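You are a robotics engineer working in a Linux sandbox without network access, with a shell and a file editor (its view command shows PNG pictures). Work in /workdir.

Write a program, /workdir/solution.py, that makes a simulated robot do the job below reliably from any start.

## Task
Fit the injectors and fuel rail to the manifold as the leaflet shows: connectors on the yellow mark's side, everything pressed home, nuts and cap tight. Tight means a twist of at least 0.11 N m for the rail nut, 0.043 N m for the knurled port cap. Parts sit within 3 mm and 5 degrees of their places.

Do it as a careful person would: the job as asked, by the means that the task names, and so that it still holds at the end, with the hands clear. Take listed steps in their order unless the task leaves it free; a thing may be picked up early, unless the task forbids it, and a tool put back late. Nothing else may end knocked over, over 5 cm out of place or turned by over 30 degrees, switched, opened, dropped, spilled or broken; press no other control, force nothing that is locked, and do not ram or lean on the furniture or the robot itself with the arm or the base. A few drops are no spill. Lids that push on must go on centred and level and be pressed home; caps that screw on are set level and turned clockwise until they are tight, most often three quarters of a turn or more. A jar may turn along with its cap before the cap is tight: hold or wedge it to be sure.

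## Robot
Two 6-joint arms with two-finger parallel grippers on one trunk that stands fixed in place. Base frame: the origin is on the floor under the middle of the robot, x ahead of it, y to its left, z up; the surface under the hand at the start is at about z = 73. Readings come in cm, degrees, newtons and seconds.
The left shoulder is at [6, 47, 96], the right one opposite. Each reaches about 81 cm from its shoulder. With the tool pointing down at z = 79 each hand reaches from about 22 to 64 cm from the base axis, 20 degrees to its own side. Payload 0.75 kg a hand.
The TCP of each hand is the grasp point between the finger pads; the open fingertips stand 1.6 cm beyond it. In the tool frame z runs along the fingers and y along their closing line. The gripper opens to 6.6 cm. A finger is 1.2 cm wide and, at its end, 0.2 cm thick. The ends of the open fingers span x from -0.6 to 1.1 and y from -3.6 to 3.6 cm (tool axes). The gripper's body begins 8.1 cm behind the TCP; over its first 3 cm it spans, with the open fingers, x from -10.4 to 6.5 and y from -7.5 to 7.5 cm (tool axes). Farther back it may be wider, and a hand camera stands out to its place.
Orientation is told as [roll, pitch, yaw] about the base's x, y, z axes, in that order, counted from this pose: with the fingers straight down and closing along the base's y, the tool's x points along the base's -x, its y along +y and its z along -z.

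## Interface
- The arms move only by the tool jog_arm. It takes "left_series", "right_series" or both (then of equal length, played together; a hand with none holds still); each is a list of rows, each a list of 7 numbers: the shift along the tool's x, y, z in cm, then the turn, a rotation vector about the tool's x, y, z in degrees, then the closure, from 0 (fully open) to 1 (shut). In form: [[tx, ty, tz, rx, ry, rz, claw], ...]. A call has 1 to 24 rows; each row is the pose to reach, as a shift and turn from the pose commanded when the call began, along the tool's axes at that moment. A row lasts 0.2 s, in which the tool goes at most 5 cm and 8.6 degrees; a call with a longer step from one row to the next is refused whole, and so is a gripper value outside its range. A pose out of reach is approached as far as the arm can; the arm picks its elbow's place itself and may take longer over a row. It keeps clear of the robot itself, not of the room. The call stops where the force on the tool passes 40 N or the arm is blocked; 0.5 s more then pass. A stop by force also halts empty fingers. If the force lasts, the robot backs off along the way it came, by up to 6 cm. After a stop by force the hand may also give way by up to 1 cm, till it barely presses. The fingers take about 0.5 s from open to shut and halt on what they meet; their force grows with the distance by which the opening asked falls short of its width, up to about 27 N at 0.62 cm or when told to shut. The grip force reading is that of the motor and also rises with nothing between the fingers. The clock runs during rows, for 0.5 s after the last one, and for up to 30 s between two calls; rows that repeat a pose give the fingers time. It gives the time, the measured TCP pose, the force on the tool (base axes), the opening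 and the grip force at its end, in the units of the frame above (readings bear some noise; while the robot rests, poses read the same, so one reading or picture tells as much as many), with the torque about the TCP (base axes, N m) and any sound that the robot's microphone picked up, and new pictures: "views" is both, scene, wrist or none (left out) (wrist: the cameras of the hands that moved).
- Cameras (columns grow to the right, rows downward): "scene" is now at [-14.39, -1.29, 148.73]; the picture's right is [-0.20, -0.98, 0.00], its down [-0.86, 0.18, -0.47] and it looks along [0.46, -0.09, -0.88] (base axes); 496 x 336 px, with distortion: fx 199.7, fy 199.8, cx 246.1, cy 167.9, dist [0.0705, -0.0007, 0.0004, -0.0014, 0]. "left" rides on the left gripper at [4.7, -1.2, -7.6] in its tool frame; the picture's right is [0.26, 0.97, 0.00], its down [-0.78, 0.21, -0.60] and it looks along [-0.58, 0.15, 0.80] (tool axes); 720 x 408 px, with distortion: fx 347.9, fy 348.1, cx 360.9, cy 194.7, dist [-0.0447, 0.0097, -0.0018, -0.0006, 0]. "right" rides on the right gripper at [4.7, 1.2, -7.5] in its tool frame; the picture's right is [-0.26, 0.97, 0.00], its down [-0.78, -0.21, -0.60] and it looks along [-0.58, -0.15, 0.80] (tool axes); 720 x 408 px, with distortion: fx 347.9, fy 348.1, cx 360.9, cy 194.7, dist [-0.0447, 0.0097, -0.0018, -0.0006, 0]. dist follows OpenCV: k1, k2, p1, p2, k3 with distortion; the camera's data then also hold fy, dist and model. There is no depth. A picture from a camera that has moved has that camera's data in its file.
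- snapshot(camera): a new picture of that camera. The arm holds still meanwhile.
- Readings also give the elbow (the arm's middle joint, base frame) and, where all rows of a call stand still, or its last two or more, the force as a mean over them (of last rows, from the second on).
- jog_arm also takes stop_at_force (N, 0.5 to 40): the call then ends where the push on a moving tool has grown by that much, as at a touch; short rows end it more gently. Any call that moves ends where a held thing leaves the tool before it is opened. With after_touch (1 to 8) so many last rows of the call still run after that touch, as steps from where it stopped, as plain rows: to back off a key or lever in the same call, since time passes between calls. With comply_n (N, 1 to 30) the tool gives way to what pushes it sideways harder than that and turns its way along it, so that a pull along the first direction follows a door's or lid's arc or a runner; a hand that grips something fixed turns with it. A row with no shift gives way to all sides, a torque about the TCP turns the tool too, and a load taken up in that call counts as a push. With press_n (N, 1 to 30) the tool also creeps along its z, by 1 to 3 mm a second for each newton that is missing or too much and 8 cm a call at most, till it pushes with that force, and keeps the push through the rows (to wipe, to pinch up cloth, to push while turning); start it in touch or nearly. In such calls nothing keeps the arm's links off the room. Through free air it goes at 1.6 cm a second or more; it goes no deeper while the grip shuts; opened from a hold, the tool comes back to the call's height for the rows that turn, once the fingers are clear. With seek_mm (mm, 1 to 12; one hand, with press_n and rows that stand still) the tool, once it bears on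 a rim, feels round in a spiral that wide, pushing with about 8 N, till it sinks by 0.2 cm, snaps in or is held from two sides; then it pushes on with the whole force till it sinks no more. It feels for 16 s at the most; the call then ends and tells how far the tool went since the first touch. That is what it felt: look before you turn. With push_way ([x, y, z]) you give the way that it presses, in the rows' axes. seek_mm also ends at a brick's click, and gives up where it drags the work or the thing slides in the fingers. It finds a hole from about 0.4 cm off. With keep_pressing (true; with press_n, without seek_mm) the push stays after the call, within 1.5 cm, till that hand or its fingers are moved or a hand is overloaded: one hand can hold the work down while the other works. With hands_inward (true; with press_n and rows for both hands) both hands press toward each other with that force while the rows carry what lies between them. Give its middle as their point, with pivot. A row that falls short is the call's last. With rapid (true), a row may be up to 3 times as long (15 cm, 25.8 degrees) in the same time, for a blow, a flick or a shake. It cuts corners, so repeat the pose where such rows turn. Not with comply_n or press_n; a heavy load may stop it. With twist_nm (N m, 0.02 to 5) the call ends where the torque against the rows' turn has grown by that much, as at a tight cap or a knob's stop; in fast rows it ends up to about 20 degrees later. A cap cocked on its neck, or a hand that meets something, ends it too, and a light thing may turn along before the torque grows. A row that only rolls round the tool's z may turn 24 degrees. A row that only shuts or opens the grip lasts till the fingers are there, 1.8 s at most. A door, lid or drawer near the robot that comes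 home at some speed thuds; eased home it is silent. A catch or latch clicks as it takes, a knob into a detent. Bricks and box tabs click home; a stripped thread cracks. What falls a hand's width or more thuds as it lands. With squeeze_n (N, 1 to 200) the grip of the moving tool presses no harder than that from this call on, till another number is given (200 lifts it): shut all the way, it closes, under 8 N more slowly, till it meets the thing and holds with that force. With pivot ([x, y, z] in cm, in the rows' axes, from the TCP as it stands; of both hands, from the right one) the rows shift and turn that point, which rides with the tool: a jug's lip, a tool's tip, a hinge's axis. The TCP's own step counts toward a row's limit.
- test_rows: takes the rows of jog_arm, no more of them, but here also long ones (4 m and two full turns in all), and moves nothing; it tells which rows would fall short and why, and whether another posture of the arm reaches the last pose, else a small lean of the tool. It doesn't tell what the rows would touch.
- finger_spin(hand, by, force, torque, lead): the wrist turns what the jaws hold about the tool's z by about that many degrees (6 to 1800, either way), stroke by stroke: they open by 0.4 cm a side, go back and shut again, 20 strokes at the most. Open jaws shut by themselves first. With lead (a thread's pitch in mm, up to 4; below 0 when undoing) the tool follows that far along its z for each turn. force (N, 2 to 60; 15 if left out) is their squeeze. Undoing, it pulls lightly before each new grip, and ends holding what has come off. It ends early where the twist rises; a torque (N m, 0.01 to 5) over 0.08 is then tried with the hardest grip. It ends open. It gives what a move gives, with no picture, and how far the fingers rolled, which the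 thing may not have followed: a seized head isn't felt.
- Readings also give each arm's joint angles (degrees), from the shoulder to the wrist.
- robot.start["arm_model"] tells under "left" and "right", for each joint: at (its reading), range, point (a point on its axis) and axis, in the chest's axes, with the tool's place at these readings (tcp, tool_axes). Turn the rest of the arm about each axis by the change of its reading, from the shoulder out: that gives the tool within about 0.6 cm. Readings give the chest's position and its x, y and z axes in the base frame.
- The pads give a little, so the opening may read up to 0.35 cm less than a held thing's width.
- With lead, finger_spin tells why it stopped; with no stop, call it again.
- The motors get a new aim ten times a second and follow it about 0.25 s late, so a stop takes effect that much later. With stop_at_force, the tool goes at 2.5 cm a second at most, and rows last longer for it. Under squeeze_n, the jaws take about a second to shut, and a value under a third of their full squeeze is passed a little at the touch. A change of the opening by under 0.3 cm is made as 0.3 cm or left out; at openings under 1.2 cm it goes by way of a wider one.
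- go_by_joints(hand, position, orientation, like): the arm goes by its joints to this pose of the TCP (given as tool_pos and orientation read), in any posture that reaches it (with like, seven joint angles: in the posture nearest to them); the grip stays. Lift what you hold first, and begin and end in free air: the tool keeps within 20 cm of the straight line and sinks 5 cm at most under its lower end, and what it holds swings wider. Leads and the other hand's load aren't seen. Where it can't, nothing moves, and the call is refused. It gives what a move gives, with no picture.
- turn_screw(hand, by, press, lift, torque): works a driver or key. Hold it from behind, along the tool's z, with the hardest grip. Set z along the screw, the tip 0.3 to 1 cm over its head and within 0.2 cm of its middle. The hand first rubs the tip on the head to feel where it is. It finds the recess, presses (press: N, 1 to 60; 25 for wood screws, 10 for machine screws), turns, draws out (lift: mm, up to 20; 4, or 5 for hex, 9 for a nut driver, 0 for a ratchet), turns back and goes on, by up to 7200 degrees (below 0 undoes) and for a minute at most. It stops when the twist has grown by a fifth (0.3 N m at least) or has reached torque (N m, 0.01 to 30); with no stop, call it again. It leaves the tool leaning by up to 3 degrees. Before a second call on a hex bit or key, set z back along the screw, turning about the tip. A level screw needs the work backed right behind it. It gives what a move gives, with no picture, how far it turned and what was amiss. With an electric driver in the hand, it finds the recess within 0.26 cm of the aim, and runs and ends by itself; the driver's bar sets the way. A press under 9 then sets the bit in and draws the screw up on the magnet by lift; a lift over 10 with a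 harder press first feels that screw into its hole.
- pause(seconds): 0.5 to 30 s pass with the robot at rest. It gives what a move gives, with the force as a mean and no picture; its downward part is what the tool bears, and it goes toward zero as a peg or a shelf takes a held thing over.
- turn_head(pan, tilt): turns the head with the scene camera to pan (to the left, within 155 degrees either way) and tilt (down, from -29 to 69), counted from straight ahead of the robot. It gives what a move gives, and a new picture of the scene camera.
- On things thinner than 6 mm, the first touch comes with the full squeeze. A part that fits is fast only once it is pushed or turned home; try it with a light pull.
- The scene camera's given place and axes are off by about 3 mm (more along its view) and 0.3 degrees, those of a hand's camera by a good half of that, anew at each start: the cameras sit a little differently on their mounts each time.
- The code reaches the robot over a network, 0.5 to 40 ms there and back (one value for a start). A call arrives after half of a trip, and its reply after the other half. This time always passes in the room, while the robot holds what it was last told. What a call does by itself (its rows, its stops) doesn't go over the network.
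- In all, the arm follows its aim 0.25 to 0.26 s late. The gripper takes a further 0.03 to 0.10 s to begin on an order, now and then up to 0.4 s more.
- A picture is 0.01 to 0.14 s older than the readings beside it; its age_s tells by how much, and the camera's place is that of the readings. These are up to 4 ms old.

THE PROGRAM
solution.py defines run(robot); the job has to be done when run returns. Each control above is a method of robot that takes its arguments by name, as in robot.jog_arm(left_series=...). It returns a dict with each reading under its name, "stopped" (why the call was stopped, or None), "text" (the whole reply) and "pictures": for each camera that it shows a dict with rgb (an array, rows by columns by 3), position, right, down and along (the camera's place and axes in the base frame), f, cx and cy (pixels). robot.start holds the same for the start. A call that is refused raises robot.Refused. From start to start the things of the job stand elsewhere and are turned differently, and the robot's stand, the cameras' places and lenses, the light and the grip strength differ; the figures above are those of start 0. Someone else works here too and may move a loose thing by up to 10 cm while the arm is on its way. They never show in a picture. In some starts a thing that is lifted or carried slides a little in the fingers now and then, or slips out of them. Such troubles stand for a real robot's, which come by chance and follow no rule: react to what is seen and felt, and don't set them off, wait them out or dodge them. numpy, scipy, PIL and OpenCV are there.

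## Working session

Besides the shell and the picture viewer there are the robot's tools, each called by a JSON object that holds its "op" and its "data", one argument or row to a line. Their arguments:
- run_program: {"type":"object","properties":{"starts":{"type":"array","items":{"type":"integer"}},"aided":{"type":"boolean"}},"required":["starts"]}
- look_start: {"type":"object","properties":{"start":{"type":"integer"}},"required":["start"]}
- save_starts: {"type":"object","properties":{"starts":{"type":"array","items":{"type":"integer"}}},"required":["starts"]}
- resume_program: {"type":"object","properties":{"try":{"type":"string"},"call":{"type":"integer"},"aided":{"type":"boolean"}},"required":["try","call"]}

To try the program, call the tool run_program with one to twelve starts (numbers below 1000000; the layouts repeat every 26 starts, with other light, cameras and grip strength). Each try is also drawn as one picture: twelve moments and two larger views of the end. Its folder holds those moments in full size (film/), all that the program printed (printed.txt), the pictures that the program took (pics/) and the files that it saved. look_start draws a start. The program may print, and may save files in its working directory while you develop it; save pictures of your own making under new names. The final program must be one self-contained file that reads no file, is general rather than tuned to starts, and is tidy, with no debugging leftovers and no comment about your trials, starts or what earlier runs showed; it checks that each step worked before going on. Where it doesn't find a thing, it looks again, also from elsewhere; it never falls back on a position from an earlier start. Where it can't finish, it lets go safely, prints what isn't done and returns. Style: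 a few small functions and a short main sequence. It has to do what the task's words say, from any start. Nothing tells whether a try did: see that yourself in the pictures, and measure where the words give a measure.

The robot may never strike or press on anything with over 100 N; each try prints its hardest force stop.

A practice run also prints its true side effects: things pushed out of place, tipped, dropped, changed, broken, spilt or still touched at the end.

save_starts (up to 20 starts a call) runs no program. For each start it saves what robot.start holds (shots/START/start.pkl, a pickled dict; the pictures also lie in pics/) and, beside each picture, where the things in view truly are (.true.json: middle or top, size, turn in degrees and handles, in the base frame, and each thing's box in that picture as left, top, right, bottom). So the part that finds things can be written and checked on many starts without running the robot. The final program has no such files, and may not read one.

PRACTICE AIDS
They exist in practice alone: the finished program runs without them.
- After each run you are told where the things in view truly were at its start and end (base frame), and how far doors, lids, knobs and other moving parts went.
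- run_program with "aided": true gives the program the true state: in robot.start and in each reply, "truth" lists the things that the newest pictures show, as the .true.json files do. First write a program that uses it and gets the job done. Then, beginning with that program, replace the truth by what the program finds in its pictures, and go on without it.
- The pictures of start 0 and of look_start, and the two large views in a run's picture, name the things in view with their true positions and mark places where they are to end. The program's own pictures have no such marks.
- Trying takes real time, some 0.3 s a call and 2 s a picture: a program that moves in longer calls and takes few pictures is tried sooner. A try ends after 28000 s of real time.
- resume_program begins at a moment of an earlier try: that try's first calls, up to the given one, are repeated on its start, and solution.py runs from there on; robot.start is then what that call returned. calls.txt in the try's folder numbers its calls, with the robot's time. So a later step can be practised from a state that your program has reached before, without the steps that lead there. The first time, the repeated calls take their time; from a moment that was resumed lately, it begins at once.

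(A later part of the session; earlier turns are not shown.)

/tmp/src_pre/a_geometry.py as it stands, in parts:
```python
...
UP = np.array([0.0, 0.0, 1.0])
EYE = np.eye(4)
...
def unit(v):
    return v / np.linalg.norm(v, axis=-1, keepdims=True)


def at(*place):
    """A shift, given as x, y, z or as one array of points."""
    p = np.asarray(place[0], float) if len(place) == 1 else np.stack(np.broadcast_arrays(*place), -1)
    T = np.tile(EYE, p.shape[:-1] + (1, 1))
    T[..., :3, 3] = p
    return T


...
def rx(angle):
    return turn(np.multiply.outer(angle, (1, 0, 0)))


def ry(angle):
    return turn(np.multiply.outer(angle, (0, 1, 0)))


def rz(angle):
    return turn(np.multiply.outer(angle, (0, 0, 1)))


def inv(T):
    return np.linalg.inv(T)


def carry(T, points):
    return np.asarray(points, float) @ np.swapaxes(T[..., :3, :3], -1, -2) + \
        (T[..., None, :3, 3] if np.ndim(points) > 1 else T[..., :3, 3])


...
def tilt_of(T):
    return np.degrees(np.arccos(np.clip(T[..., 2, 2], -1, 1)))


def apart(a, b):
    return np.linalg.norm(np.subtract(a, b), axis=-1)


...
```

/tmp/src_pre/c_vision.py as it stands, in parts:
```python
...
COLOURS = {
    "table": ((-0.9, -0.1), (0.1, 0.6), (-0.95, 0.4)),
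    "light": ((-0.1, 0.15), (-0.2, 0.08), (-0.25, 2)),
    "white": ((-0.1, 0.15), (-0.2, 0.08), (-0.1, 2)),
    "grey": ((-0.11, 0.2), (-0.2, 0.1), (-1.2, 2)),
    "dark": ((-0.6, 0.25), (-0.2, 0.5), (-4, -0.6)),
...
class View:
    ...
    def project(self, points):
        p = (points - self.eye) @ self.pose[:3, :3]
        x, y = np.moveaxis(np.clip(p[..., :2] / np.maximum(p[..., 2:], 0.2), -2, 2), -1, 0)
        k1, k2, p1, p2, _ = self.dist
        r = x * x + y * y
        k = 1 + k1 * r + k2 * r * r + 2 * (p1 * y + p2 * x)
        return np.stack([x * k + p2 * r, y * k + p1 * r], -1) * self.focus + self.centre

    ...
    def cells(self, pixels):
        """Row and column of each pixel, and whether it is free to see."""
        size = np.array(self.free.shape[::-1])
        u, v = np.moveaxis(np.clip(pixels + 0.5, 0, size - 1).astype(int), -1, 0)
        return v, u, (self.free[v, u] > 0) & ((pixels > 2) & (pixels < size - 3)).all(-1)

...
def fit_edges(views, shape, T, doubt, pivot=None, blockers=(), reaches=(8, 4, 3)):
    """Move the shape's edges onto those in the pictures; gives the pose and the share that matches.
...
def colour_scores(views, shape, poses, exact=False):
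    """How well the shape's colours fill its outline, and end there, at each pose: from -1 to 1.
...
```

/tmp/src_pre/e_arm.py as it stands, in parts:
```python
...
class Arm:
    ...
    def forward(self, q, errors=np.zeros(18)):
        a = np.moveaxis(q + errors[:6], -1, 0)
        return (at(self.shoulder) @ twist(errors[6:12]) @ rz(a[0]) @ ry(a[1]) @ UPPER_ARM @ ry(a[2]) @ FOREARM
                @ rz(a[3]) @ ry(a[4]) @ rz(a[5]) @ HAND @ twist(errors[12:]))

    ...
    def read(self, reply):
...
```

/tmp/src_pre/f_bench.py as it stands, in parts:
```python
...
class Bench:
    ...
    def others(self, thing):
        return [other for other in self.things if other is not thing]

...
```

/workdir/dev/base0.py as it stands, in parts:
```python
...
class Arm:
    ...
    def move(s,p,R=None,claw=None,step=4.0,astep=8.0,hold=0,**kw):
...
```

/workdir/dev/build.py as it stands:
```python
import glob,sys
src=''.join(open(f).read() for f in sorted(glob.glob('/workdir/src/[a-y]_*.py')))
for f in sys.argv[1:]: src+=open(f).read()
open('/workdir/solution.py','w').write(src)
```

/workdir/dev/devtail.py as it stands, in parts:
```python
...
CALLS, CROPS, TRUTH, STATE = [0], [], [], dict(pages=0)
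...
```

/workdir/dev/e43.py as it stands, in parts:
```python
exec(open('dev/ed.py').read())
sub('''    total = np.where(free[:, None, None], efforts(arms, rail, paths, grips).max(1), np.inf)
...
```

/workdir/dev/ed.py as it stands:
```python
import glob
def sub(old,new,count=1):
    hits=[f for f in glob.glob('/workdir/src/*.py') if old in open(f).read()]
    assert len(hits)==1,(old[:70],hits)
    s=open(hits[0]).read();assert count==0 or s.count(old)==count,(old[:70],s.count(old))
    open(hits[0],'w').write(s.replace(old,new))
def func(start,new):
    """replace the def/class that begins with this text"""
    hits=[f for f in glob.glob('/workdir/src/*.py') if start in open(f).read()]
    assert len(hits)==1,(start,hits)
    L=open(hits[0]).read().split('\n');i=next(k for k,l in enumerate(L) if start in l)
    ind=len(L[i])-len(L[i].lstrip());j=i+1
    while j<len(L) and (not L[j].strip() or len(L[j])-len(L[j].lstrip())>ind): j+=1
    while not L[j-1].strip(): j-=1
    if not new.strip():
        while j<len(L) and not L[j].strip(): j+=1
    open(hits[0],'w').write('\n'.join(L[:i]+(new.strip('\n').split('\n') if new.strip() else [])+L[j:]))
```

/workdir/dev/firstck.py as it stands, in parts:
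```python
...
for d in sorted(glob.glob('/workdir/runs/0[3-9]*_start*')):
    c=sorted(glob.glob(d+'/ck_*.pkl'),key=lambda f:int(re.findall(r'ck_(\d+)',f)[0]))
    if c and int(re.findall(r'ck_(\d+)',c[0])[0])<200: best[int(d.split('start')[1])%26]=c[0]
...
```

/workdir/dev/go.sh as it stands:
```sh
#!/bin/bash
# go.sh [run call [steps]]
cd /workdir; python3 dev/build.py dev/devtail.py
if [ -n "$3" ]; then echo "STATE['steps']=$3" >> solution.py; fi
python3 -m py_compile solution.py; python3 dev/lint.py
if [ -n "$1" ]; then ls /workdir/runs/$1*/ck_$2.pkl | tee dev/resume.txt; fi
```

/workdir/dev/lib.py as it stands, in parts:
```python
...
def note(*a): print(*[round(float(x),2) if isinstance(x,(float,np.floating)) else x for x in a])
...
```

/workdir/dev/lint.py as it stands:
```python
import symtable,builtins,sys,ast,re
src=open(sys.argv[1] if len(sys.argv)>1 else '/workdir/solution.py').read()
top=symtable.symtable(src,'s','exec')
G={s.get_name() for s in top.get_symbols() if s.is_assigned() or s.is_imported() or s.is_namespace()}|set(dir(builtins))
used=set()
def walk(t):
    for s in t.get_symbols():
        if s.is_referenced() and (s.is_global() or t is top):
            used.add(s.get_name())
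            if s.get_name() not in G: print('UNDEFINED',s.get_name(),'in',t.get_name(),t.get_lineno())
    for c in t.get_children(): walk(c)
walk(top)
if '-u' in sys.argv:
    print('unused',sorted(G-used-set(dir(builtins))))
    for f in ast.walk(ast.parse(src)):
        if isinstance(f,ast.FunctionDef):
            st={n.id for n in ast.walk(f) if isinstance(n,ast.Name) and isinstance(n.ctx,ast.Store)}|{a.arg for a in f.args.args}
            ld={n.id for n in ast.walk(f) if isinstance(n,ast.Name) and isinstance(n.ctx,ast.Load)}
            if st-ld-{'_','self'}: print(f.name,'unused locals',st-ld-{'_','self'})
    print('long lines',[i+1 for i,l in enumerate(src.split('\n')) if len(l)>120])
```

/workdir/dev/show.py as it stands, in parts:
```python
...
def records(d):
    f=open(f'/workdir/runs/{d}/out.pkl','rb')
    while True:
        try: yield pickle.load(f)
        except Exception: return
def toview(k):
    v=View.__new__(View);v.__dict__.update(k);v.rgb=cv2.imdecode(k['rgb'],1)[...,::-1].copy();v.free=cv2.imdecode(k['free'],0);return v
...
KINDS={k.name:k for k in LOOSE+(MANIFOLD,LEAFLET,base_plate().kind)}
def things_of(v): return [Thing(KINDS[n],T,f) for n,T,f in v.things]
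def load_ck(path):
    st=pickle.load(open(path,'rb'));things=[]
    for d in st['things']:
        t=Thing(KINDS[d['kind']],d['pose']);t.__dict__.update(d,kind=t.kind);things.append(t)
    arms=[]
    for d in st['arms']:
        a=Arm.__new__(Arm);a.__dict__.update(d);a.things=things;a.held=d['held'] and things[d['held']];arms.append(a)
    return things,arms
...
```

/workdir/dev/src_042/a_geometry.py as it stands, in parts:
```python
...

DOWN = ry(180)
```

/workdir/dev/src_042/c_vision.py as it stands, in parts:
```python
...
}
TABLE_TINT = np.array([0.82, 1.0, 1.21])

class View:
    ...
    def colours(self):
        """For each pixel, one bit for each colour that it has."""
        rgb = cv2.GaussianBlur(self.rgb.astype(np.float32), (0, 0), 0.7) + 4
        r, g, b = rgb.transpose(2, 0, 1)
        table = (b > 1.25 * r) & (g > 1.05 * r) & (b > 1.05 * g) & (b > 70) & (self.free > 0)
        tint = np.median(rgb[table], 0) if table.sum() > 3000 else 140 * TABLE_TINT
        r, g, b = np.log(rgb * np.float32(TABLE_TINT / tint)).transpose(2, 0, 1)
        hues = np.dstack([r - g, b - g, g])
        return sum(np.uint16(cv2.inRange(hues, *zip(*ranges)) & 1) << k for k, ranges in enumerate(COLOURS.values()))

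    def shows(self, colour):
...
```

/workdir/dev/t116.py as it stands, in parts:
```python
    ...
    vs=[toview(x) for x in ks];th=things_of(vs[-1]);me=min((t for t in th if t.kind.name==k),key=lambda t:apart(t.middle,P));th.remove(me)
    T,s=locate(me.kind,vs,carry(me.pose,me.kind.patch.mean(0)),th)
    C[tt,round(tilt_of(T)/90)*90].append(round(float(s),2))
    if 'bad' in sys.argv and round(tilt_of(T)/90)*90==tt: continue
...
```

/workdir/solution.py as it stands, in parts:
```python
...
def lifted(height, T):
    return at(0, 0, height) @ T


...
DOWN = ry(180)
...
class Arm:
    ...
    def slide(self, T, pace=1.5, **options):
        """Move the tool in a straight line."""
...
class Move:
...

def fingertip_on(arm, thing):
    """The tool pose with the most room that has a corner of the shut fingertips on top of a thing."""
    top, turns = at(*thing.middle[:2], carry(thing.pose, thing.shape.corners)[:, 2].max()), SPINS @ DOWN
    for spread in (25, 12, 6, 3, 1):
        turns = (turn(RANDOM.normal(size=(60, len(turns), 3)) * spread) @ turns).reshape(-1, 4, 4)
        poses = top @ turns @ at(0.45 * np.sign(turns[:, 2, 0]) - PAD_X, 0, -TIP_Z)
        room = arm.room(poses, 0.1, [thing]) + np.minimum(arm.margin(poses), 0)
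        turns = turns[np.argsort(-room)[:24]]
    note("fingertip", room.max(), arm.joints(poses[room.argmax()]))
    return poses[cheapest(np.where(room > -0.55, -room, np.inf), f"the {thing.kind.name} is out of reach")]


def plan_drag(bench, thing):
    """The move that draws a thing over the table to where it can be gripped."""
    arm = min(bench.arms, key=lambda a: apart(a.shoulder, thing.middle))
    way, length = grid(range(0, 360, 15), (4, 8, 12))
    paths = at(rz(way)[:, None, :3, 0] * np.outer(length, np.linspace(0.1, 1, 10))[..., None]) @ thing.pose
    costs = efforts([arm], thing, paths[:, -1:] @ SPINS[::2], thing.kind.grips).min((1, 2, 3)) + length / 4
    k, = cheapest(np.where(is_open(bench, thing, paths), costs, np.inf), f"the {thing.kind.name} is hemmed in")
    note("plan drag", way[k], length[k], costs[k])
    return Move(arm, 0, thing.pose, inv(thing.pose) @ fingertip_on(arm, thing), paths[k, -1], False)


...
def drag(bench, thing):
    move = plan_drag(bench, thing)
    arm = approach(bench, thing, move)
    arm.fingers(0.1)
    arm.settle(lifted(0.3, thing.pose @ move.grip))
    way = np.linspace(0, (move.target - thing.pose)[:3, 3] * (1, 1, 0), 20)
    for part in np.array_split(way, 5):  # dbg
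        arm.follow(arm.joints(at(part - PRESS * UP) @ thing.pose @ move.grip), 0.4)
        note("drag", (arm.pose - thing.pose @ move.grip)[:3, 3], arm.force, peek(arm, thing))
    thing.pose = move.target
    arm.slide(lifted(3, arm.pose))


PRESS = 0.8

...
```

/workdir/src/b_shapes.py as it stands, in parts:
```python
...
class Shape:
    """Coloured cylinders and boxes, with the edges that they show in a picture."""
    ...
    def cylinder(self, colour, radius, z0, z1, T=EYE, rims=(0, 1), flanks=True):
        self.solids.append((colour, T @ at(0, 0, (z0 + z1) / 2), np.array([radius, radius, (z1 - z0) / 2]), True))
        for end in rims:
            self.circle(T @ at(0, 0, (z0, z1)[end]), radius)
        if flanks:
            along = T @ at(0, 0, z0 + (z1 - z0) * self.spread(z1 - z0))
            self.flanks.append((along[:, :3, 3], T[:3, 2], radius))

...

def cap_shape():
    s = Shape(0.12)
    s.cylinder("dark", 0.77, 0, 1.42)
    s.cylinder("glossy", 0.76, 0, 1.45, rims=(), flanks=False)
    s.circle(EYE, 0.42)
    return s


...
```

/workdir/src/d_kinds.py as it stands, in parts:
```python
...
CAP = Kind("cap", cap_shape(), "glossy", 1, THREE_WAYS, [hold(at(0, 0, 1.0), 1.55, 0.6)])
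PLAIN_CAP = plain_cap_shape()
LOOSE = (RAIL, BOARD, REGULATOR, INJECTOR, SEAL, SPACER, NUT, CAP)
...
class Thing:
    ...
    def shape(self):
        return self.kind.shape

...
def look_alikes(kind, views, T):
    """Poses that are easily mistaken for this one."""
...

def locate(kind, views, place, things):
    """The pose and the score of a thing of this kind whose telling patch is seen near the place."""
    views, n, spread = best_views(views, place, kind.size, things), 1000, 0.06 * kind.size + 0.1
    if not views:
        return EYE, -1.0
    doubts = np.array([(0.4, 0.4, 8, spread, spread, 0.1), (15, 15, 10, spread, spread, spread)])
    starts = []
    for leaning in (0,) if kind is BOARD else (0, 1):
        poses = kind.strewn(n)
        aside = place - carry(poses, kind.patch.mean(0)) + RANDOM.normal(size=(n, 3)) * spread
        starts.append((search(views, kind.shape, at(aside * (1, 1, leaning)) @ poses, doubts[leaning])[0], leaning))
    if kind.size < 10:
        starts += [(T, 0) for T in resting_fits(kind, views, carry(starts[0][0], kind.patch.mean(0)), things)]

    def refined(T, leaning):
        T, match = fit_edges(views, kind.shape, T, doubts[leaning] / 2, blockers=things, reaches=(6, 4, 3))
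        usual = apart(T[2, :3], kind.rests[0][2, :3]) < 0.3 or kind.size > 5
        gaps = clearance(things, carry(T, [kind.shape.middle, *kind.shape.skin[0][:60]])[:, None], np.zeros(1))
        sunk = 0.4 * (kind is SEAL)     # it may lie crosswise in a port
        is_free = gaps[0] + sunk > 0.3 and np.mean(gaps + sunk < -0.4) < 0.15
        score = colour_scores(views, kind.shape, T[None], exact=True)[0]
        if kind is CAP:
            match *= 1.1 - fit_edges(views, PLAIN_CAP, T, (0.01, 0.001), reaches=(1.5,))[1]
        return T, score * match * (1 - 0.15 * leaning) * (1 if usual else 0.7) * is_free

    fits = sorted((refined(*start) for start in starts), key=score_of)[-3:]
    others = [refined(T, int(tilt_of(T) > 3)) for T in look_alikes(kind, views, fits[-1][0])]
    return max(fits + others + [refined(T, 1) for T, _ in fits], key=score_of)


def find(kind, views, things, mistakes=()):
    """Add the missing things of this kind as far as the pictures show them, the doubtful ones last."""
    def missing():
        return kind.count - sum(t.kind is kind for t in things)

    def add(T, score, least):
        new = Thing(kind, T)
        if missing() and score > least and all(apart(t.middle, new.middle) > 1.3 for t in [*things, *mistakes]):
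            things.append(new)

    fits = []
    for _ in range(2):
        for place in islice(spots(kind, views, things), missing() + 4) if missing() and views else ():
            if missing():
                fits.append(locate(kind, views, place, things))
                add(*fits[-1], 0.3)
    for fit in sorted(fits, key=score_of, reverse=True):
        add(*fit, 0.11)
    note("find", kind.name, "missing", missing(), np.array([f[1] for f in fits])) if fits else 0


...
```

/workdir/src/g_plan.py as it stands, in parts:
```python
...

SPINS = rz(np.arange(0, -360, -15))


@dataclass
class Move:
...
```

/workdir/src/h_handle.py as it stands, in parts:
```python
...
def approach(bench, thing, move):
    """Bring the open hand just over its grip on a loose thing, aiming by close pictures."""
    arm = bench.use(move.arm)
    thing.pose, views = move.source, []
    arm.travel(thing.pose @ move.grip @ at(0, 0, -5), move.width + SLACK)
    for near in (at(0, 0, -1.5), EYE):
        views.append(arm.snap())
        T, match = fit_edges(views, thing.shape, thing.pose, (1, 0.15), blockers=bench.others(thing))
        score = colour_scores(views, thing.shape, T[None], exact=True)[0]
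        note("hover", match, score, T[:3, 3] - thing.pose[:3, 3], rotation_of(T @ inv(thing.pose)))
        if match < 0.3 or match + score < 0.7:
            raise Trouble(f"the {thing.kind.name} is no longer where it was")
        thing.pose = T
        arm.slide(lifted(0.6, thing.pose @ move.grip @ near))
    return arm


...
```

```bash
cd /workdir && cat > dev/t117.py <<'E'
import os
os.environ['OMP_NUM_THREADS']='1';os.environ['OPENBLAS_NUM_THREADS']='1'
exec(open('/workdir/dev/show.py').read().split("if __name")[0])
out=[]
for n,(d,c,k,P,ks,tt) in enumerate(pickle.load(open('dev/tumble.pkl','rb'))):
    if k!='cap': continue
    vs=[toview(x) for x in ks];th=things_of(vs[-1]);me=min((t for t in th if t.kind.name==k),key=lambda t:apart(t.middle,P));th.remove(me)
    T,s=locate(me.kind,vs,me.middle,th)
    if s>0.12: out.append((n,ks,round(tt/90)*90,carry(T,me.shape.middle)))
pickle.dump(out,open('dev/caps.pkl','wb'))
E
python3 dev/t117.py; cat > dev/t118.py <<'E'
exec(open('/workdir/dev/show.py').read().split("if __name")[0])
ims=[]
for n,ks,tt,mid in sorted(pickle.load(open('dev/caps.pkl','rb')),key=lambda a:a[2])[int(sys.argv[1])::int(sys.argv[2])]:
    vs=[toview(x) for x in ks];R=[]
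    for T in look_alikes(CAP,vs,at(mid-CAP.shape.middle)):
        T,m=fit_edges(vs,CAP.shape,T,np.array((0.4,0.4,8,.26,.26,0.1))/2,reaches=(6,4,3))
        R.append((colour_scores(vs,CAP.shape,T[None],True)[0],m,fit_edges(vs,PLAIN_CAP,T,(0.01,0.001),reaches=(1.5,))[1]))
    R=np.array(R);k=2+(R[2:,1]*(1.1-R[2:,2])).argmax();o=2+(k-2+9)%18
    print(n,tt,'up',R[0],'down',R[1],'lie',R[k],'rev',R[o])
E
python3 dev/t118.py 30 2
```

```text
181 0 up [0.81 0.71 0.27] down [0.73 0.54 0.48] lie [0.57 0.54 0.18] rev [0.56 0.46 0.44]
197 0 up [0.65 0.73 0.23] down [0.62 0.57 0.38] lie [0.51 0.46 0.2 ] rev [0.5  0.41 0.31]
212 0 up [0.8  0.71 0.22] down [0.72 0.54 0.45] lie [0.46 0.48 0.21] rev [0.41 0.45 0.22]
220 0 up [0.81 0.77 0.27] down [0.82 0.59 0.62] lie [0.64 0.54 0.29] rev [0.67 0.52 0.32]
244 0 up [0.87 0.71 0.26] down [0.82 0.54 0.53] lie [0.63 0.48 0.19] rev [0.65 0.41 0.25]
246 0 up [0.84 0.69 0.26] down [0.85 0.53 0.53] lie [0.65 0.52 0.23] rev [0.67 0.5  0.34]
262 0 up [0.78 0.66 0.2 ] down [0.7  0.5  0.42] lie [0.59 0.47 0.18] rev [0.51 0.43 0.3 ]
266 0 up [0.83 0.7  0.24] down [0.76 0.53 0.41] lie [0.66 0.47 0.22] rev [0.63 0.42 0.31]
279 0 up [0.72 0.66 0.18] down [0.66 0.49 0.46] lie [0.44 0.45 0.15] rev [0.47 0.41 0.23]
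290 0 up [0.82 0.69 0.24] down [0.81 0.53 0.57] lie [0.63 0.5  0.17] rev [0.63 0.46 0.3 ]
317 0 up [0.73 0.66 0.23] down [0.74 0.5  0.48] lie [0.68 0.49 0.14] rev [0.65 0.43 0.31]
333 0 up [0.71 0.64 0.19] down [0.63 0.49 0.46] lie [0.36 0.46 0.2 ] rev [0.37 0.41 0.2 ]
347 0 up [0.79 0.68 0.25] down [0.75 0.51 0.42] lie [0.59 0.46 0.12] rev [0.6  0.39 0.46]
363 0 up [0.76 0.65 0.22] down [0.76 0.5  0.45] lie [0.51 0.46 0.13] rev [0.54 0.41 0.33]
126 90 up [0.65 0.53 0.37] down [0.67 0.51 0.42] lie [0.71 0.73 0.16] rev [0.68 0.69 0.49]
131 90 up [0.57 0.53 0.42] down [0.47 0.52 0.49] lie [0.57 0.75 0.25] rev [0.52 0.67 0.36]
155 90 up [0.67 0.55 0.51] down [0.6  0.53 0.55] lie [0.71 0.73 0.15] rev [0.68 0.75 0.6 ]
186 90 up [0.76 0.47 0.39] down [0.72 0.46 0.44] lie [0.7  0.72 0.18] rev [0.69 0.68 0.53]
196 90 up [0.71 0.54 0.44] down [0.65 0.51 0.5 ] lie [0.71 0.72 0.28] rev [0.7  0.68 0.41]
210 90 up [0.67 0.51 0.33] down [0.66 0.47 0.41] lie [0.72 0.69 0.21] rev [0.68 0.66 0.39]
216 90 up [0.61 0.55 0.39] down [0.67 0.5  0.42] lie [0.83 0.75 0.22] rev [0.78 0.7  0.55]
231 90 up [0.64 0.56 0.49] down [0.55 0.57 0.53] lie [0.71 0.76 0.41] rev [0.68 0.77 0.53]
253 90 up [0.61 0.48 0.37] down [0.61 0.45 0.46] lie [0.77 0.7  0.29] rev [0.75 0.67 0.26]
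261 90 up [0.65 0.47 0.45] down [0.65 0.48 0.5 ] lie [0.74 0.7  0.34] rev [0.74 0.67 0.39]
306 90 up [0.53 0.42 0.34] down [0.58 0.39 0.37] lie [0.84 0.7  0.22] rev [0.79 0.64 0.33]
329 90 up [0.49 0.41 0.42] down [0.54 0.42 0.39] lie [0.67 0.71 0.36] rev [0.63 0.72 0.38]
355 90 up [0.76 0.52 0.41] down [0.69 0.51 0.45] lie [0.67 0.71 0.17] rev [0.68 0.63 0.49]
136 180 up [0.73 0.74 0.52] down [0.74 0.74 0.42] lie [0.65 0.47 0.24] rev [0.6  0.44 0.38]
148 180 up [0.82 0.76 0.48] down [0.78 0.71 0.41] lie [0.51 0.49 0.26] rev [0.46 0.46 0.31]
164 180 up [0.85 0.43 0.5 ] down [0.73 0.41 0.57] lie [0.23 0.4  0.18] rev [0.33 0.31 0.3 ]
227 180 up [0.85 0.75 0.52] down [0.86 0.73 0.53] lie [0.73 0.51 0.3 ] rev [0.69 0.47 0.47]
235 180 up [0.86 0.73 0.47] down [0.82 0.7  0.46] lie [0.67 0.49 0.28] rev [0.63 0.49 0.46]
278 180 up [0.8  0.74 0.53] down [0.78 0.71 0.55] lie [0.58 0.48 0.19] rev [0.54 0.43 0.39]
294 180 up [0.78 0.71 0.5 ] down [0.77 0.73 0.5 ] lie [0.57 0.45 0.19] rev [0.56 0.4  0.33]
298 180 up [0.85 0.72 0.52] down [0.82 0.68 0.51] lie [0.62 0.48 0.23] rev [0.61 0.44 0.34]
310 180 up [0.76 0.6  0.52] down [0.76 0.62 0.36] lie [0.53 0.42 0.21] rev [0.42 0.39 0.29]
318 180 up [0.66 0.73 0.47] down [0.7  0.72 0.37] lie [0.52 0.52 0.3 ] rev [0.54 0.5  0.4 ]
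334 180 up [0.69 0.7  0.51] down [0.69 0.68 0.4 ] lie [0.42 0.48 0.21] rev [0.38 0.43 0.36]
```

```bash
cd /workdir && rm -r src && cp -r /tmp/src_pre src && cat > /tmp/e.py <<'E'
exec(open('dev/ed.py').read())
func('def cap_shape', '''def cap_shape():
    s = Shape(0.12)
    s.cylinder("dark", 0.77, 0, 1.42)
    s.cylinder("glossy", 0.76, 0, 1.44, rims=(), flanks=False)
    return s
''')
sub('''def locate(kind, views, place, things):''','''def with_hole_right(views, T):
    """The cap's pose, turned end for end unless the end that is best seen shows that the hole is where it belongs."""
    poses = [T, T @ at(2 * CAP.shape.middle) @ rx(180)]
    view, k = min(product(views, (0, 1)), key=lambda pair: unit(carry(inv(poses[pair[1]]), pair[0].eye))[2])
    v, u, _ = view.cells(view.project(carry(poses[k] @ SPINS, [(0.15, 0, 0), (0.6, 0, 0)])))
    middle, rim = np.median(view.rgb[v, u].sum(-1), 0)
    note("hole", middle / rim, unit(carry(inv(poses[k]), view.eye))[2]) if STATE.get("hole") else 0
    return poses[k if middle < 0.8 * rim else 1 - k]


def locate(kind, views, place, things):''')
sub('''or kind.size > 5
''','''or kind.size > 5 or kind is CAP
''')
sub('''    return max(fits + others + [refined(T, 1) for T, _ in fits], key=score_of)
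''','''    T, score = max(fits + others + [refined(T, 1) for T, _ in fits], key=score_of)
    return with_hole_right(views, T) if kind is CAP else T, score
''')
sub('''SPINS = rz(np.arange(0, -360, -15))


''','')
sub('''DOWN = ry(180)
''','''DOWN = ry(180)
SPINS = rz(np.arange(0, -360, -15))
''')
E
python3 /tmp/e.py; echo "STATE={}" >> dev/lib.py; sed -i 's/^    T,s=locate(me.kind,vs,carry/    STATE["hole"]="hole" in sys.argv and not print(n,tt,end=" ")\n    T,s=locate(me.kind,vs,carry/' dev/t116.py; time (python3 dev/t116.py cap 0 180 bad hole > /tmp/a0 &  python3 dev/t116.py cap 90 hole > /tmp/a1; cp v/ocap.jpg v/o.jpg; wait; cat /tmp/a0 /tmp/a1 | sed 's/hole //' | sort -k2,2n | tr '\n' ';')
```

```text
(0, 0) 59 [0.04, 0.05, 0.08, 0.38, 0.39, 0.43, 0.45, 0.45, 0.46, 0.46, 0.48, 0.48] 0.7;(90, 0) 2 [0.18, 0.29] 0.29;10 0 1.0 -0.99;109 0 0.96 -0.91;120 0 1.03 -0.86;121 0 0.96 -0.99;122 0 1.02 -0.85;125 0 0.99 -0.87;127 0 1.04 -0.86;128 0 1.0 -0.89;130 0 0.94 -0.98;140 0 0.98 -0.99;147 0 0.98 -0.99;156 0 1.02 -0.97;163 0 1.14 -0.99;176 0 1.02 -0.99;179 0 1.05 -0.97;180 0 0.92 -0.97;181 0 1.0 -0.98;184 0 0.99 -0.98;197 0 1.01 -0.9;200 0 1.0 -0.91;212 0 1.0 -0.97;217 0 0.95 -0.99;220 0 1.06 -0.99;236 0 1.0 -1.0;237 0 1.03 -0.99;244 0 1.03 -0.99;245 0 1.01 -0.98;246 0 1.01 -1.0;249 0 1.02 -0.99;262 0 1.02 -0.98;265 0 1.02 -0.99;266 0 0.97 -0.95;27 0 1.01 -0.95;274 0 0.99 -0.97;279 0 0.96 -0.99;282 0 1.06 -0.99;290 0 1.0 -0.99;309 0 1.01 -0.92;314 0 0.91 -0.96;317 0 1.01 -0.99;330 0 0.98 -0.98;333 0 1.02 -0.99;343 0 1.03 -0.98;347 0 1.0 -0.98;356 0 0.99 -0.98;363 0 1.03 -0.99;37 0 1.0 -0.89;38 0 0.97 -0.99;39 0 0.99 -0.99;49 0 1.01 -0.97;50 0 0.98 -0.92;61 0 0.97 -0.97;72 0 1.0 -0.98;73 0 1.06 -0.92;85 0 1.0 -0.94;86 0 1.02 -0.99;9 0 0.99 -0.98;96 0 0.97 -0.89;97 0 1.01 -0.91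;(90, 90) 25 [0.25, 0.36, 0.37, 0.38, 0.47, 0.48, 0.48, 0.5, 0.51, 0.52, 0.52, 0.52] 0.64;123 90 0.98 -0.4;126 90 0.98 -0.49;129 90 0.9 -0.42;131 90 1.21 -0.99;135 90 1.06 -0.32;155 90 0.76 -0.12;168 90 0.82 -0.96;175 90 0.37 -0.35;186 90 1.11 -0.34;193 90 0.77 -0.05;196 90 0.54 -0.33;209 90 0.39 -0.28;210 90 0.99 -0.23;213 90 0.63 -0.3;216 90 1.02 -0.39;228 90 0.3 -0.51;231 90 0.38 -0.42;250 90 0.97 -0.34;253 90 0.72 -0.31;254 90 1.0 -0.38;261 90 1.0 -0.31;299 90 0.56 -0.29;306 90 0.97 -0.19;326 90 1.1 -0.1;329 90 0.55 -0.41;348 90 0.82 -0.13;355 90 0.99 -0.53;(180, 180) 23 [0.39, 0.45, 0.48, 0.48, 0.51, 0.53, 0.53, 0.54, 0.55, 0.55, 0.56, 0.56] 0.68;124 180 0.17 -0.96;136 180 0.17 -0.98;139 180 0.16 -0.97;148 180 0.11 -0.97;152 180 0.17 -0.97;164 180 0.56 -0.99;167 180 0.1 -0.97;227 180 0.18 -0.99;232 180 0.13 -0.99;235 180 0.09 -0.96;275 180 0.26 -0.92;278 180 0.23 -0.99;291 180 0.12 -0.97;294 180 0.12 -0.99;295 180 0.14 -0.99;298 180 0.1 -0.99;307 180 0.18 -0.99;310 180 0.39 -0.97;313 180 0.43 -0.99;318 180 0.27 -0.91;325 180 0.15 -0.97;334 180 0.16 -0.98;342 180 0.22 -0.99;
real	0m58.196s
user	1m16.999s
sys	0m0.707s
```

View /workdir/v/o.jpg

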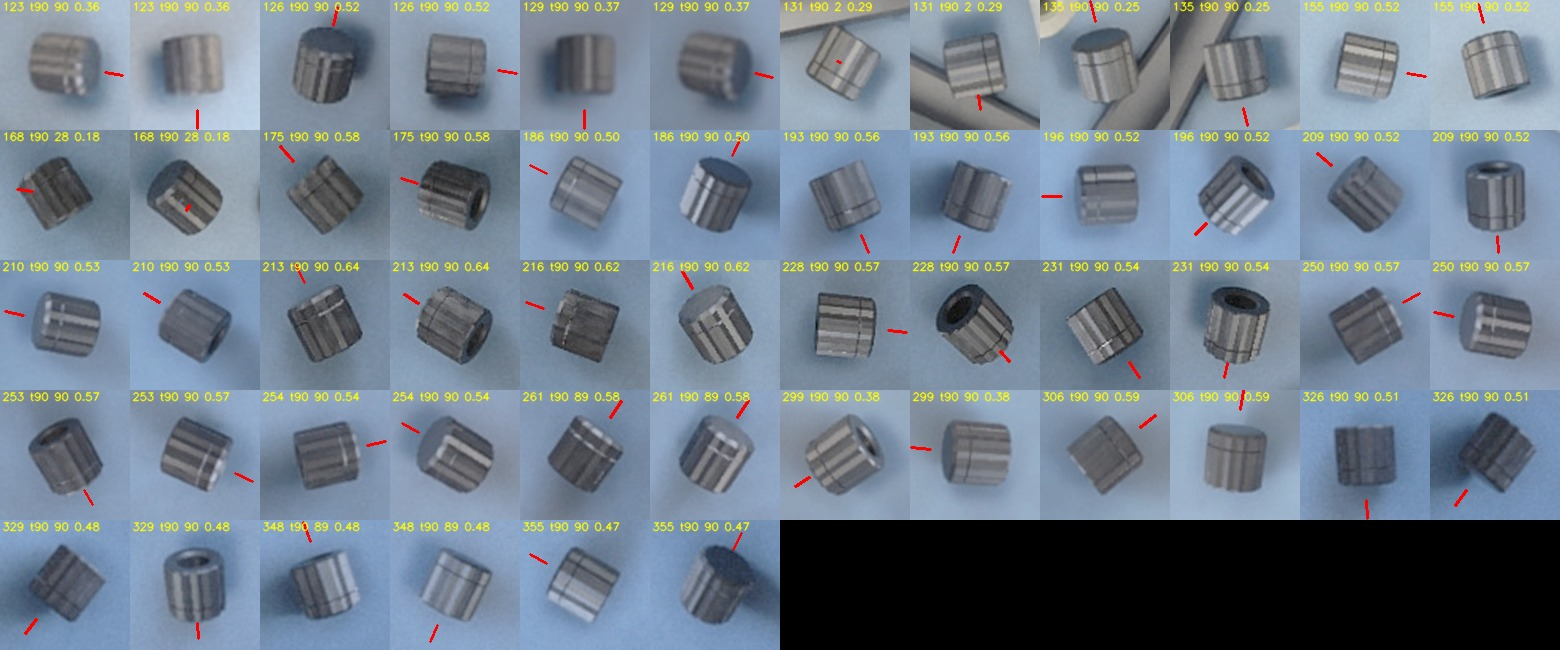

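```bash
cd /workdir && cat > /tmp/e.py <<'E'
exec(open('dev/ed.py').read())
func('def with_hole_right','''def by_its_hole(views, T):
    """The cap's pose or its reverse, according to whether the end that is best seen shows the dark hole."""
    poses = np.array([T, T @ at(2 * CAP.shape.middle) @ rx(180)])
    facing = -unit(carry(inv(poses), [view.eye for view in views])) @ UP
    end, k = np.unravel_index(facing.argmax(), facing.shape)
    v, u, _ = views[k].cells(views[k].project(carry(poses[end] @ SPINS, [(0.15, 0, 0), (0.6, 0, 0)])))
    middle, rim = np.median(views[k].rgb[v, u].sum(-1), 0)
    return poses[end if middle < (0.9 - 0.2 * facing.max()) * rim else 1 - end]
''')
sub('with_hole_right(views','by_its_hole(views')
E
python3 /tmp/e.py; cat > dev/t119.py <<'E'
import os
os.environ['OMP_NUM_THREADS']='1';os.environ['OPENBLAS_NUM_THREADS']='1'
exec(open('/workdir/dev/show.py').read().split("if __name")[0])
import re
cv2.setNumThreads(1)
kind=KINDS[sys.argv[2]]
print('area',len(kind.patch)*kind.shape.step**2/4)
for d in sorted(sum((glob.glob('runs/'+a+'*') for a in sys.argv[3:]),[]))[int(sys.argv[1])::2]:
    cs=sorted(int(re.findall(r'ck_(\d+)',f)[0]) for f in glob.glob(d+'/ck_*.pkl'))
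    if not cs or not os.path.exists(d+'/out.pkl'): continue
    things,arms=load_ck(f'{d}/ck_{cs[0]}.pkl');vs=[]
    for t,k in records(d[5:]):
        if t=='view':
            if k['call']>cs[0]: break
            v=toview(k);a=arms[v.side=='right'];v.pose=a.forward(v.q,a.errors)@a.mount;vs.append(v)
    old=[t for t in things if t.kind is kind];things=[t for t in things if t.kind not in LOOSE[LOOSE.index(kind):]]
    out=[];note=lambda *a:out.append(a[-1])
    find(kind,vs,things);new=[t for t in things if t.kind is kind]
    tr=[t['centre'] for v in vs for t in v.truth if t['name'].endswith(kind.name)]
    print(d[5:],[(round(float(apart(tr,t.middle).min()),1) if tr else None,round(tilt_of(t.pose))) for t in new],out[0],flush=True)
E
(python3 dev/t119.py 0 cap 038 039 041 042 044 > /tmp/a0 &  python3 dev/t119.py 1 cap 038 039 041 042 044 > /tmp/a1; wait); sort /tmp/a0 /tmp/a1
```

```text
038_start28 [(0.7, 0)] [0.   0.55]
038_start30 [(0.7, 90)] [0.1  0.33]
038_start32 [(0.6, 90)] [0.17 0.26 0.17 0.1  0.13 0.16 0.3 ]
038_start33 [(0.4, 0)] [0.09 0.62]
038_start38 [(1.2, 90)] [0.16 0.   0.41]
038_start39 [(0.2, 0)] [0.   0.45]
038_start41 [(0.4, 0)] [0.35]
038_start42 [(0.4, 0)] [0.59]
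038_start47 [(0.3, 0)] [0.6]
038_start48 [(0.1, 1)] [0.48]
038_start50 [(22.6, 0)] [0.19 0.13 0.06 0.34]
038_start51 [(0.7, 0)] [0.49]
039_start53 [(0.3, 1)] [0.21 0.48]
039_start55 [(0.5, 90)] [0.12 0.26 0.33]
039_start56 [(0.6, 0)] [0.37]
039_start57 [(0.5, 0)] [0.51]
039_start61 [(0.8, 1)] [0.56]
039_start66 [(1.7, 1)] [0.   0.58]
039_start68 [(0.7, 1)] [0.59]
039_start71 [(0.5, 0)] [0.55]
039_start75 [(0.6, 1)] [0.59]
041_start54 [(0.6, 0)] [0.44]
041_start58 [(0.4, 0)] [0.26 0.21 0.19 0.03 0.04 0.29 0.21 0.19 0.04 0.04]
041_start59 [(0.5, 0)] [0.11 0.11 0.13 0.   0.56]
041_start60 [(0.9, 0)] [0.1  0.17 0.41]
041_start62 [(1.5, 0)] [0.32]
041_start63 [(0.7, 1)] [0.17 0.6 ]
041_start64 [(1.0, 90)] [0.14 0.42]
041_start65 [(0.9, 0)] [0.43]
041_start67 [(1.2, 0)] [0.33]
041_start69 [(0.9, 0)] [0.19 0.52]
041_start72 [(0.8, 0)] [0.14 0.5 ]
041_start78 [(0.8, 1)] [0.55]
042_start100 [(0.3, 1)] [0.49]
042_start102 [(23.4, 64)] [0.16 0.1  0.13 0.1  0.24 0.16 0.1  0.11 0.09 0.23]
042_start103 [(0.5, 0)] [0.63]
042_start79 [(0.3, 0)] [0.59]
042_start80 [(0.3, 0)] [0.19 0.14 0.13 0.11 0.3 ]
042_start81 [(0.8, 1)] [0.53]
042_start82 [(0.5, 91)] [0.43]
042_start83 [(1.1, 90)] [0.41]
042_start85 [(0.6, 0)] [0.56]
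042_start91 [(1.0, 1)] [0.52]
042_start99 [(1.2, 1)] [0.63]
044_start18 [(1.1, 1)] [0.46]
044_start44 [(0.8, 1)] [0.47]
044_start70 [(0.2, 0)] [0.44]
area 3.3695999999999997
area 3.3695999999999997
```

```bash
cd /workdir && for r in 038_start30 038_start32 038_start38 038_start41 038_start50 039_start55 041_start58 041_start62 041_start64 041_start67 042_start102 042_start80 042_start82; do echo -n "$r "; grep -m1 "find cap" runs/$r/notes.txt; done; python3 - <<'E'
exec(open('/workdir/dev/lib.py').read())
s = Shape(0.12)
s.cylinder("dark", 0.77, 0, 1.42)
s.cylinder("glossy", 0.72, 1.42, 1.45, rims=(), flanks=False)
for q in (s,CAP.shape):
    p,n,c=q.skin
    for k in set(c): print(list(COLOURS)[k],((c==k)&(n[:,2]>.5)).sum(),((c==k)&(abs(n[:,2])<.5)).sum(),((c==k)&(n[:,2]<-.5)).sum())
E
```

```text
038_start30 [143] find cap missing 0 [0.   0.07 0.44]
038_start32 [140] find cap missing 0 [0.16 0.34]
038_start38 [135] find cap missing 0 [0.08 0.2  0.48]
038_start41 [120] find cap missing 0 [0.43]
038_start50 [126] find cap missing 0 [0.16 0.   0.24 0.44]
039_start55 [142] find cap missing 0 [0.25 0.46]
041_start58 [135] find cap missing 0 [0.19 0.15 0.47]
041_start62 [137] find cap missing 0 [0.38]
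041_start64 [137] find cap missing 0 [0.44]
041_start67 [119] find cap missing 0 [0.46]
042_start102 [138] find cap missing 0 [0.07 0.06 0.07 0.29 0.46]
042_start80 [137] find cap missing 0 [0.14 0.15 0.42]
042_start82 [139] find cap missing 0 [0.04 0.5 ]
dark 31 619 170
glossy 142 13 0
dark 4 589 184
glossy 155 592 189
```

```bash
cd /workdir && cat > /tmp/e.py <<'E'
exec(open('dev/ed.py').read())
func('def cap_shape', '''def cap_shape():
    s = Shape(0.12)
    s.cylinder("black", 0.77, 0, 1.42)
    s.cylinder("glossy", 0.72, -0.03, 1.45, rims=(), flanks=False)
    return s
''')
sub('''TABLE_TINT =''','''COLOURS["black"] = COLOURS["dark"], COLOURS["glossy"]       # either of the two
TABLE_TINT =''')
sub('''        hues = np.dstack([r - g, b - g, g])
        return sum(np.uint16(cv2.inRange(hues, *zip(*ranges)) & 1) << k for k, ranges in enumerate(COLOURS.values()))
''','''        hues, bits = np.dstack([r - g, b - g, g]), 0
        for k, colour in enumerate(COLOURS.values()):
            for ranges in np.reshape(colour, (-1, 3, 2)):
                bits |= np.uint16(cv2.inRange(hues, *ranges.T) & 1) << k
        return bits
''')
E
python3 /tmp/e.py; (python3 dev/t119.py 0 cap 038 039 041 042 044 > /tmp/a0 &  python3 dev/t119.py 1 cap 038 039 041 042 044 > /tmp/a1; wait); sort /tmp/a0 /tmp/a1 | cut -c5- | tr '\n' ';';  (python3 dev/t116.py cap 0 180 bad > /tmp/a0 &  python3 dev/t116.py cap 90 ; wait; cat /tmp/a0)
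```

```text
start28 [(0.7, 0)] [0.   0.59];start30 [(0.5, 0)] [0.21 0.24 0.19 0.55];start32 [(18.8, 56)] [0.31];start33 [(0.4, 0)] [0.   0.64];start38 [(57.7, 89)] [0.35];start39 [(0.2, 1)] [0.   0.55];start41 [(0.4, 0)] [0.45];start42 [(0.4, 0)] [0.62];start47 [(0.3, 0)] [0.59];start48 [(0.1, 0)] [0.53];start50 [(22.6, 0)] [0.27 0.   0.41];start51 [(57.5, 90)] [0.31];start53 [(24.2, 90)] [0.32];start55 [(66.0, 91)] [0.2 0.4];start56 [(0.6, 0)] [0.53];start57 [(0.5, 0)] [0.57];start61 [(0.8, 0)] [0.58];start66 [(1.7, 0)] [0.   0.24 0.57];start68 [(0.7, 0)] [0.63];start71 [(0.5, 1)] [0.56];start75 [(0.6, 0)] [0.61];start54 [(0.6, 1)] [0.5];start58 [(0.4, 0)] [0.38];start59 [(31.8, 65)] [0.19 0.18 0.23 0.   0.27 0.18 0.2  0.23 0.   0.23];start60 [(0.9, 0)] [0.19 0.2  0.28 0.48];start62 [(1.6, 0)] [0.4];start63 [(0.7, 1)] [0.   0.62];start64 [(0.8, 0)] [0.5];start65 [(0.9, 0)] [0.5];start67 [(1.2, 1)] [0.45];start69 [(0.9, 0)] [0.3  0.23 0.19 0.54];start72 [(0.8, 1)] [0.17 0.16 0.53];start78 [(0.8, 0)] [0.58];start100 [(0.4, 0)] [0.53];start102 [(36.0, 138)] [0.22 0.17 0.24 0.12 0.08 0.26 0.18 0.14 0.12 0.07];start103 [(0.5, 0)] [0.63];start79 [(0.3, 0)] [0.64];start80 [(0.3, 0)] [0.2  0.21 0.14 0.18 0.44];start81 [(0.8, 0)] [0.  0.6];start82 [(0.6, 90)] [0.   0.56];start83 [(1.1, 90)] [0.47];start85 [(0.6, 1)] [0.59];start91 [(1.0, 0)] [0.62];start99 [(1.2, 0)] [0.62];start18 [(1.1, 0)] [0.57];start44 [(0.8, 0)] [0.59];start70 [(0.2, 1)] [0.53]; 1.2096; 1.2096;(90, 0) 2 [0.37, 0.37] 0.37
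(90, 90) 25 [0.32, 0.44, 0.5, 0.54, 0.54, 0.54, 0.55, 0.55, 0.56, 0.56, 0.58, 0.58] 0.66
(0, 0) 57 [0.1, 0.41, 0.44, 0.45, 0.47, 0.48, 0.5, 0.51, 0.51, 0.52, 0.53, 0.53] 0.71
(0, 90) 2 [0.26, 0.35] 0.35
(180, 180) 23 [0.45, 0.47, 0.49, 0.49, 0.5, 0.53, 0.54, 0.54, 0.54, 0.55, 0.56, 0.58] 0.69
```

```bash
cd /workdir && rm -r src && cp -r /tmp/src_pre src && cat > /tmp/e.py <<'E'
exec(open('dev/ed.py').read())
func('def cap_shape', '''def cap_shape():
    s = Shape(0.12)
    s.cylinder("dark", 0.77, 0, 1.42)
    s.cylinder("glossy", 0.72, -0.02, 1.45, rims=(), flanks=False)
    return s
''')
sub('''def find(kind, views, things, mistakes=()):''','''def orient_cap(views, T, things):
    """The cap looks much the same however it lies: close pictures tell its axis by edges, its ends by the dark hole."""
    middle, doubt = CAP.shape.middle, (0.2, 0.2, 4, 0.13, 0.13, 0.05)
    starts = at(carry(T, middle)) @ np.r_[[EYE], rz(range(0, 180, 20)) @ rx(90)] @ at(-middle)
    T, _ = max((fit_edges(views, CAP.shape, start, doubt, blockers=things) for start in [T, *starts]), key=score_of)
    poses = np.array([T, T @ at(2 * middle) @ rx(180)])
    facing = -unit(carry(inv(poses), [view.eye for view in views])) @ UP
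    end, k = np.unravel_index(facing.argmax(), facing.shape)
    v, u, _ = views[k].cells(views[k].project(carry(poses[end] @ SPINS, [(0.15, 0, 0), (0.6, 0, 0)])))
    inside, rim = np.median(views[k].rgb[v, u].sum(-1), 0)
    return poses[end if inside < (0.9 - 0.2 * facing.max()) * rim else 1 - end]


def find(kind, views, things, mistakes=()):''')
sub('''            thing.pose = T
        note("inspect"''','''            T = thing.pose = orient_cap(views, T, self.others(thing)) if kind is CAP else T
        note("inspect"''')
sub('''SPINS = rz(np.arange(0, -360, -15))


''','')
sub('''DOWN = ry(180)
''','''DOWN = ry(180)
SPINS = rz(np.arange(0, -360, -15))
''')
sub("missing() + 4)","missing() + 8)")
E
python3 /tmp/e.py; sed -i 's/^    C\[tt,round(tilt_of(T)/    T=orient_cap(vs,T,th) if k=="cap" else T\n&/' dev/t116.py; (python3 dev/t119.py 0 cap 038 039 041 042 044 > /tmp/a0 &  python3 dev/t119.py 1 cap 038 039 041 042 044 > /tmp/a1; wait); sort /tmp/a0 /tmp/a1 | cut -c5- | tr '\n' ';';  (python3 dev/t116.py cap 0 180 bad > /tmp/a0 &  python3 dev/t116.py cap 90 ; wait; cat /tmp/a0)
```

```text
start28 [(0.7, 0)] [0.   0.56];start30 [(0.5, 0)] [0.12 0.06 0.12 0.51];start32 [(0.5, 0)] [0.16 0.3 ];start33 [(0.4, 0)] [0.1  0.62];start38 [(1.2, 0)] [0.   0.   0.42];start39 [(0.2, 0)] [0.   0.51];start41 [(0.4, 0)] [0.43];start42 [(0.4, 0)] [0.59];start47 [(0.3, 0)] [0.56];start48 [(0.1, 0)] [0.49];start50 [(4.3, 0)] [0.12 0.03 0.24 0.39];start51 [(0.7, 0)] [0.2  0.49];start53 [(0.3, 0)] [0.17 0.53];start55 [(0.6, 0)] [0.09 0.24 0.41];start56 [(0.6, 0)] [0.53];start57 [(0.5, 0)] [0.51];start61 [(0.8, 0)] [0.55];start66 [(1.7, 0)] [0.   0.   0.53];start68 [(0.7, 0)] [0.59];start71 [(0.5, 0)] [0.53];start75 [(0.6, 0)] [0.59];start54 [(0.6, 0)] [0.47];start58 [(0.4, 0)] [0.37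];start59 [(0.4, 0)] [0.09 0.1  0.09 0.   0.16 0.55];start60 [(0.9, 0)] [0.08 0.13 0.12 0.45];start62 [(1.5, 1)] [0.38];start63 [(0.7, 0)] [0.   0.57];start64 [(0.8, 0)] [0.46];start65 [(0.9, 0)] [0.47];start67 [(1.2, 0)] [0.43];start69 [(0.9, 0)] [0.16 0.11 0.13 0.53];start72 [(0.8, 0)] [0.11 0.08 0.49];start78 [(0.8, 0)] [0.54];start100 [(0.4, 0)] [0.5];start102 [(5.0, 0)] [0.13 0.1  0.07 0.07 0.07 0.28 0.1  0.45];start103 [(0.5, 0)] [0.6];start79 [(0.3, 0)] [0.61];start80 [(0.3, 0)] [0.13 0.11 0.08 0.09 0.39];start81 [(0.8, 0)] [0.   0.59];start82 [(0.5, 0)] [0.   0.46];start83 [(1.1, 0)] [0.42];start85 [(0.6, 0)] [0.55];start91 [(1.0, 0)] [0.59];start99 [(1.2, 0)] [0.6];start18 [(1.1, 0)] [0.47];start44 [(0.8, 0)] [0.54];start70 [(0.2, 0)] [0.43]; 1.1483999999999999; 1.1483999999999999;(90, 90) 27 [0.2, 0.26, 0.26, 0.31, 0.34, 0.34, 0.34, 0.35, 0.36, 0.36, 0.36, 0.36] 0.43
(0, 0) 58 [0.37, 0.42, 0.43, 0.44, 0.47, 0.48, 0.49, 0.49, 0.49, 0.5, 0.5, 0.5] 0.67
(0, 90) 1 [0.15] 0.15
(180, 180) 23 [0.42, 0.43, 0.48, 0.49, 0.49, 0.5, 0.5, 0.51, 0.52, 0.52, 0.53, 0.54] 0.68
```

```bash
cd /workdir && cat > /tmp/e.py <<'E'
exec(open('dev/ed.py').read())
sub('''def fingertip_on(arm, thing):
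    """The tool pose with the most room that has a corner of the shut fingertips on top of a thing."""
    top, turns = at(*thing.middle[:2], carry(thing.pose, thing.shape.corners)[:, 2].max()), SPINS @ DOWN
''','''def fingertip_on(arm, thing, place):
    """The tool pose with the most room that has a corner of the shut fingertips on top of a thing, over a place."""
    top, turns = at(*place[:2], carry(thing.pose, thing.shape.corners)[:, 2].max()), SPINS @ DOWN
''')
sub('''    return Move(arm, 0, thing.pose, inv(thing.pose) @ fingertip_on(arm, thing), paths[k, -1], False)
''','''    T = fingertip_on(arm, thing, thing.middle - 0.45 * rz(way[k])[:3, 0])
    return Move(arm, 0, thing.pose, inv(thing.pose) @ T, paths[k, -1], False)
''')
sub('''    thing.pose = move.target
    arm.slide(lifted(3, arm.pose))


PRESS''','''    arm.slide(lifted(3, arm.pose))


PRESS''')
sub('np.array_split(way, 5)','np.array_split(way, 10)')
E
python3 /tmp/e.py; ls runs/044_start*/ck*; dev/go.sh 044_start18 138 4; echo "STATE['limit']=330" >> solution.py
```

```text
runs/044_start18/ck_136.pkl
runs/044_start18/ck_174.pkl
runs/044_start18/ck_223.pkl
runs/044_start44/ck_154.pkl
runs/044_start44/ck_190.pkl
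runs/044_start44/ck_242.pkl
runs/044_start70/ck_152.pkl
runs/044_start70/ck_190.pkl
runs/044_start70/ck_237.pklls: cannot access '/workdir/runs/044_start18*/ck_138.pkl': No such file or directory
```

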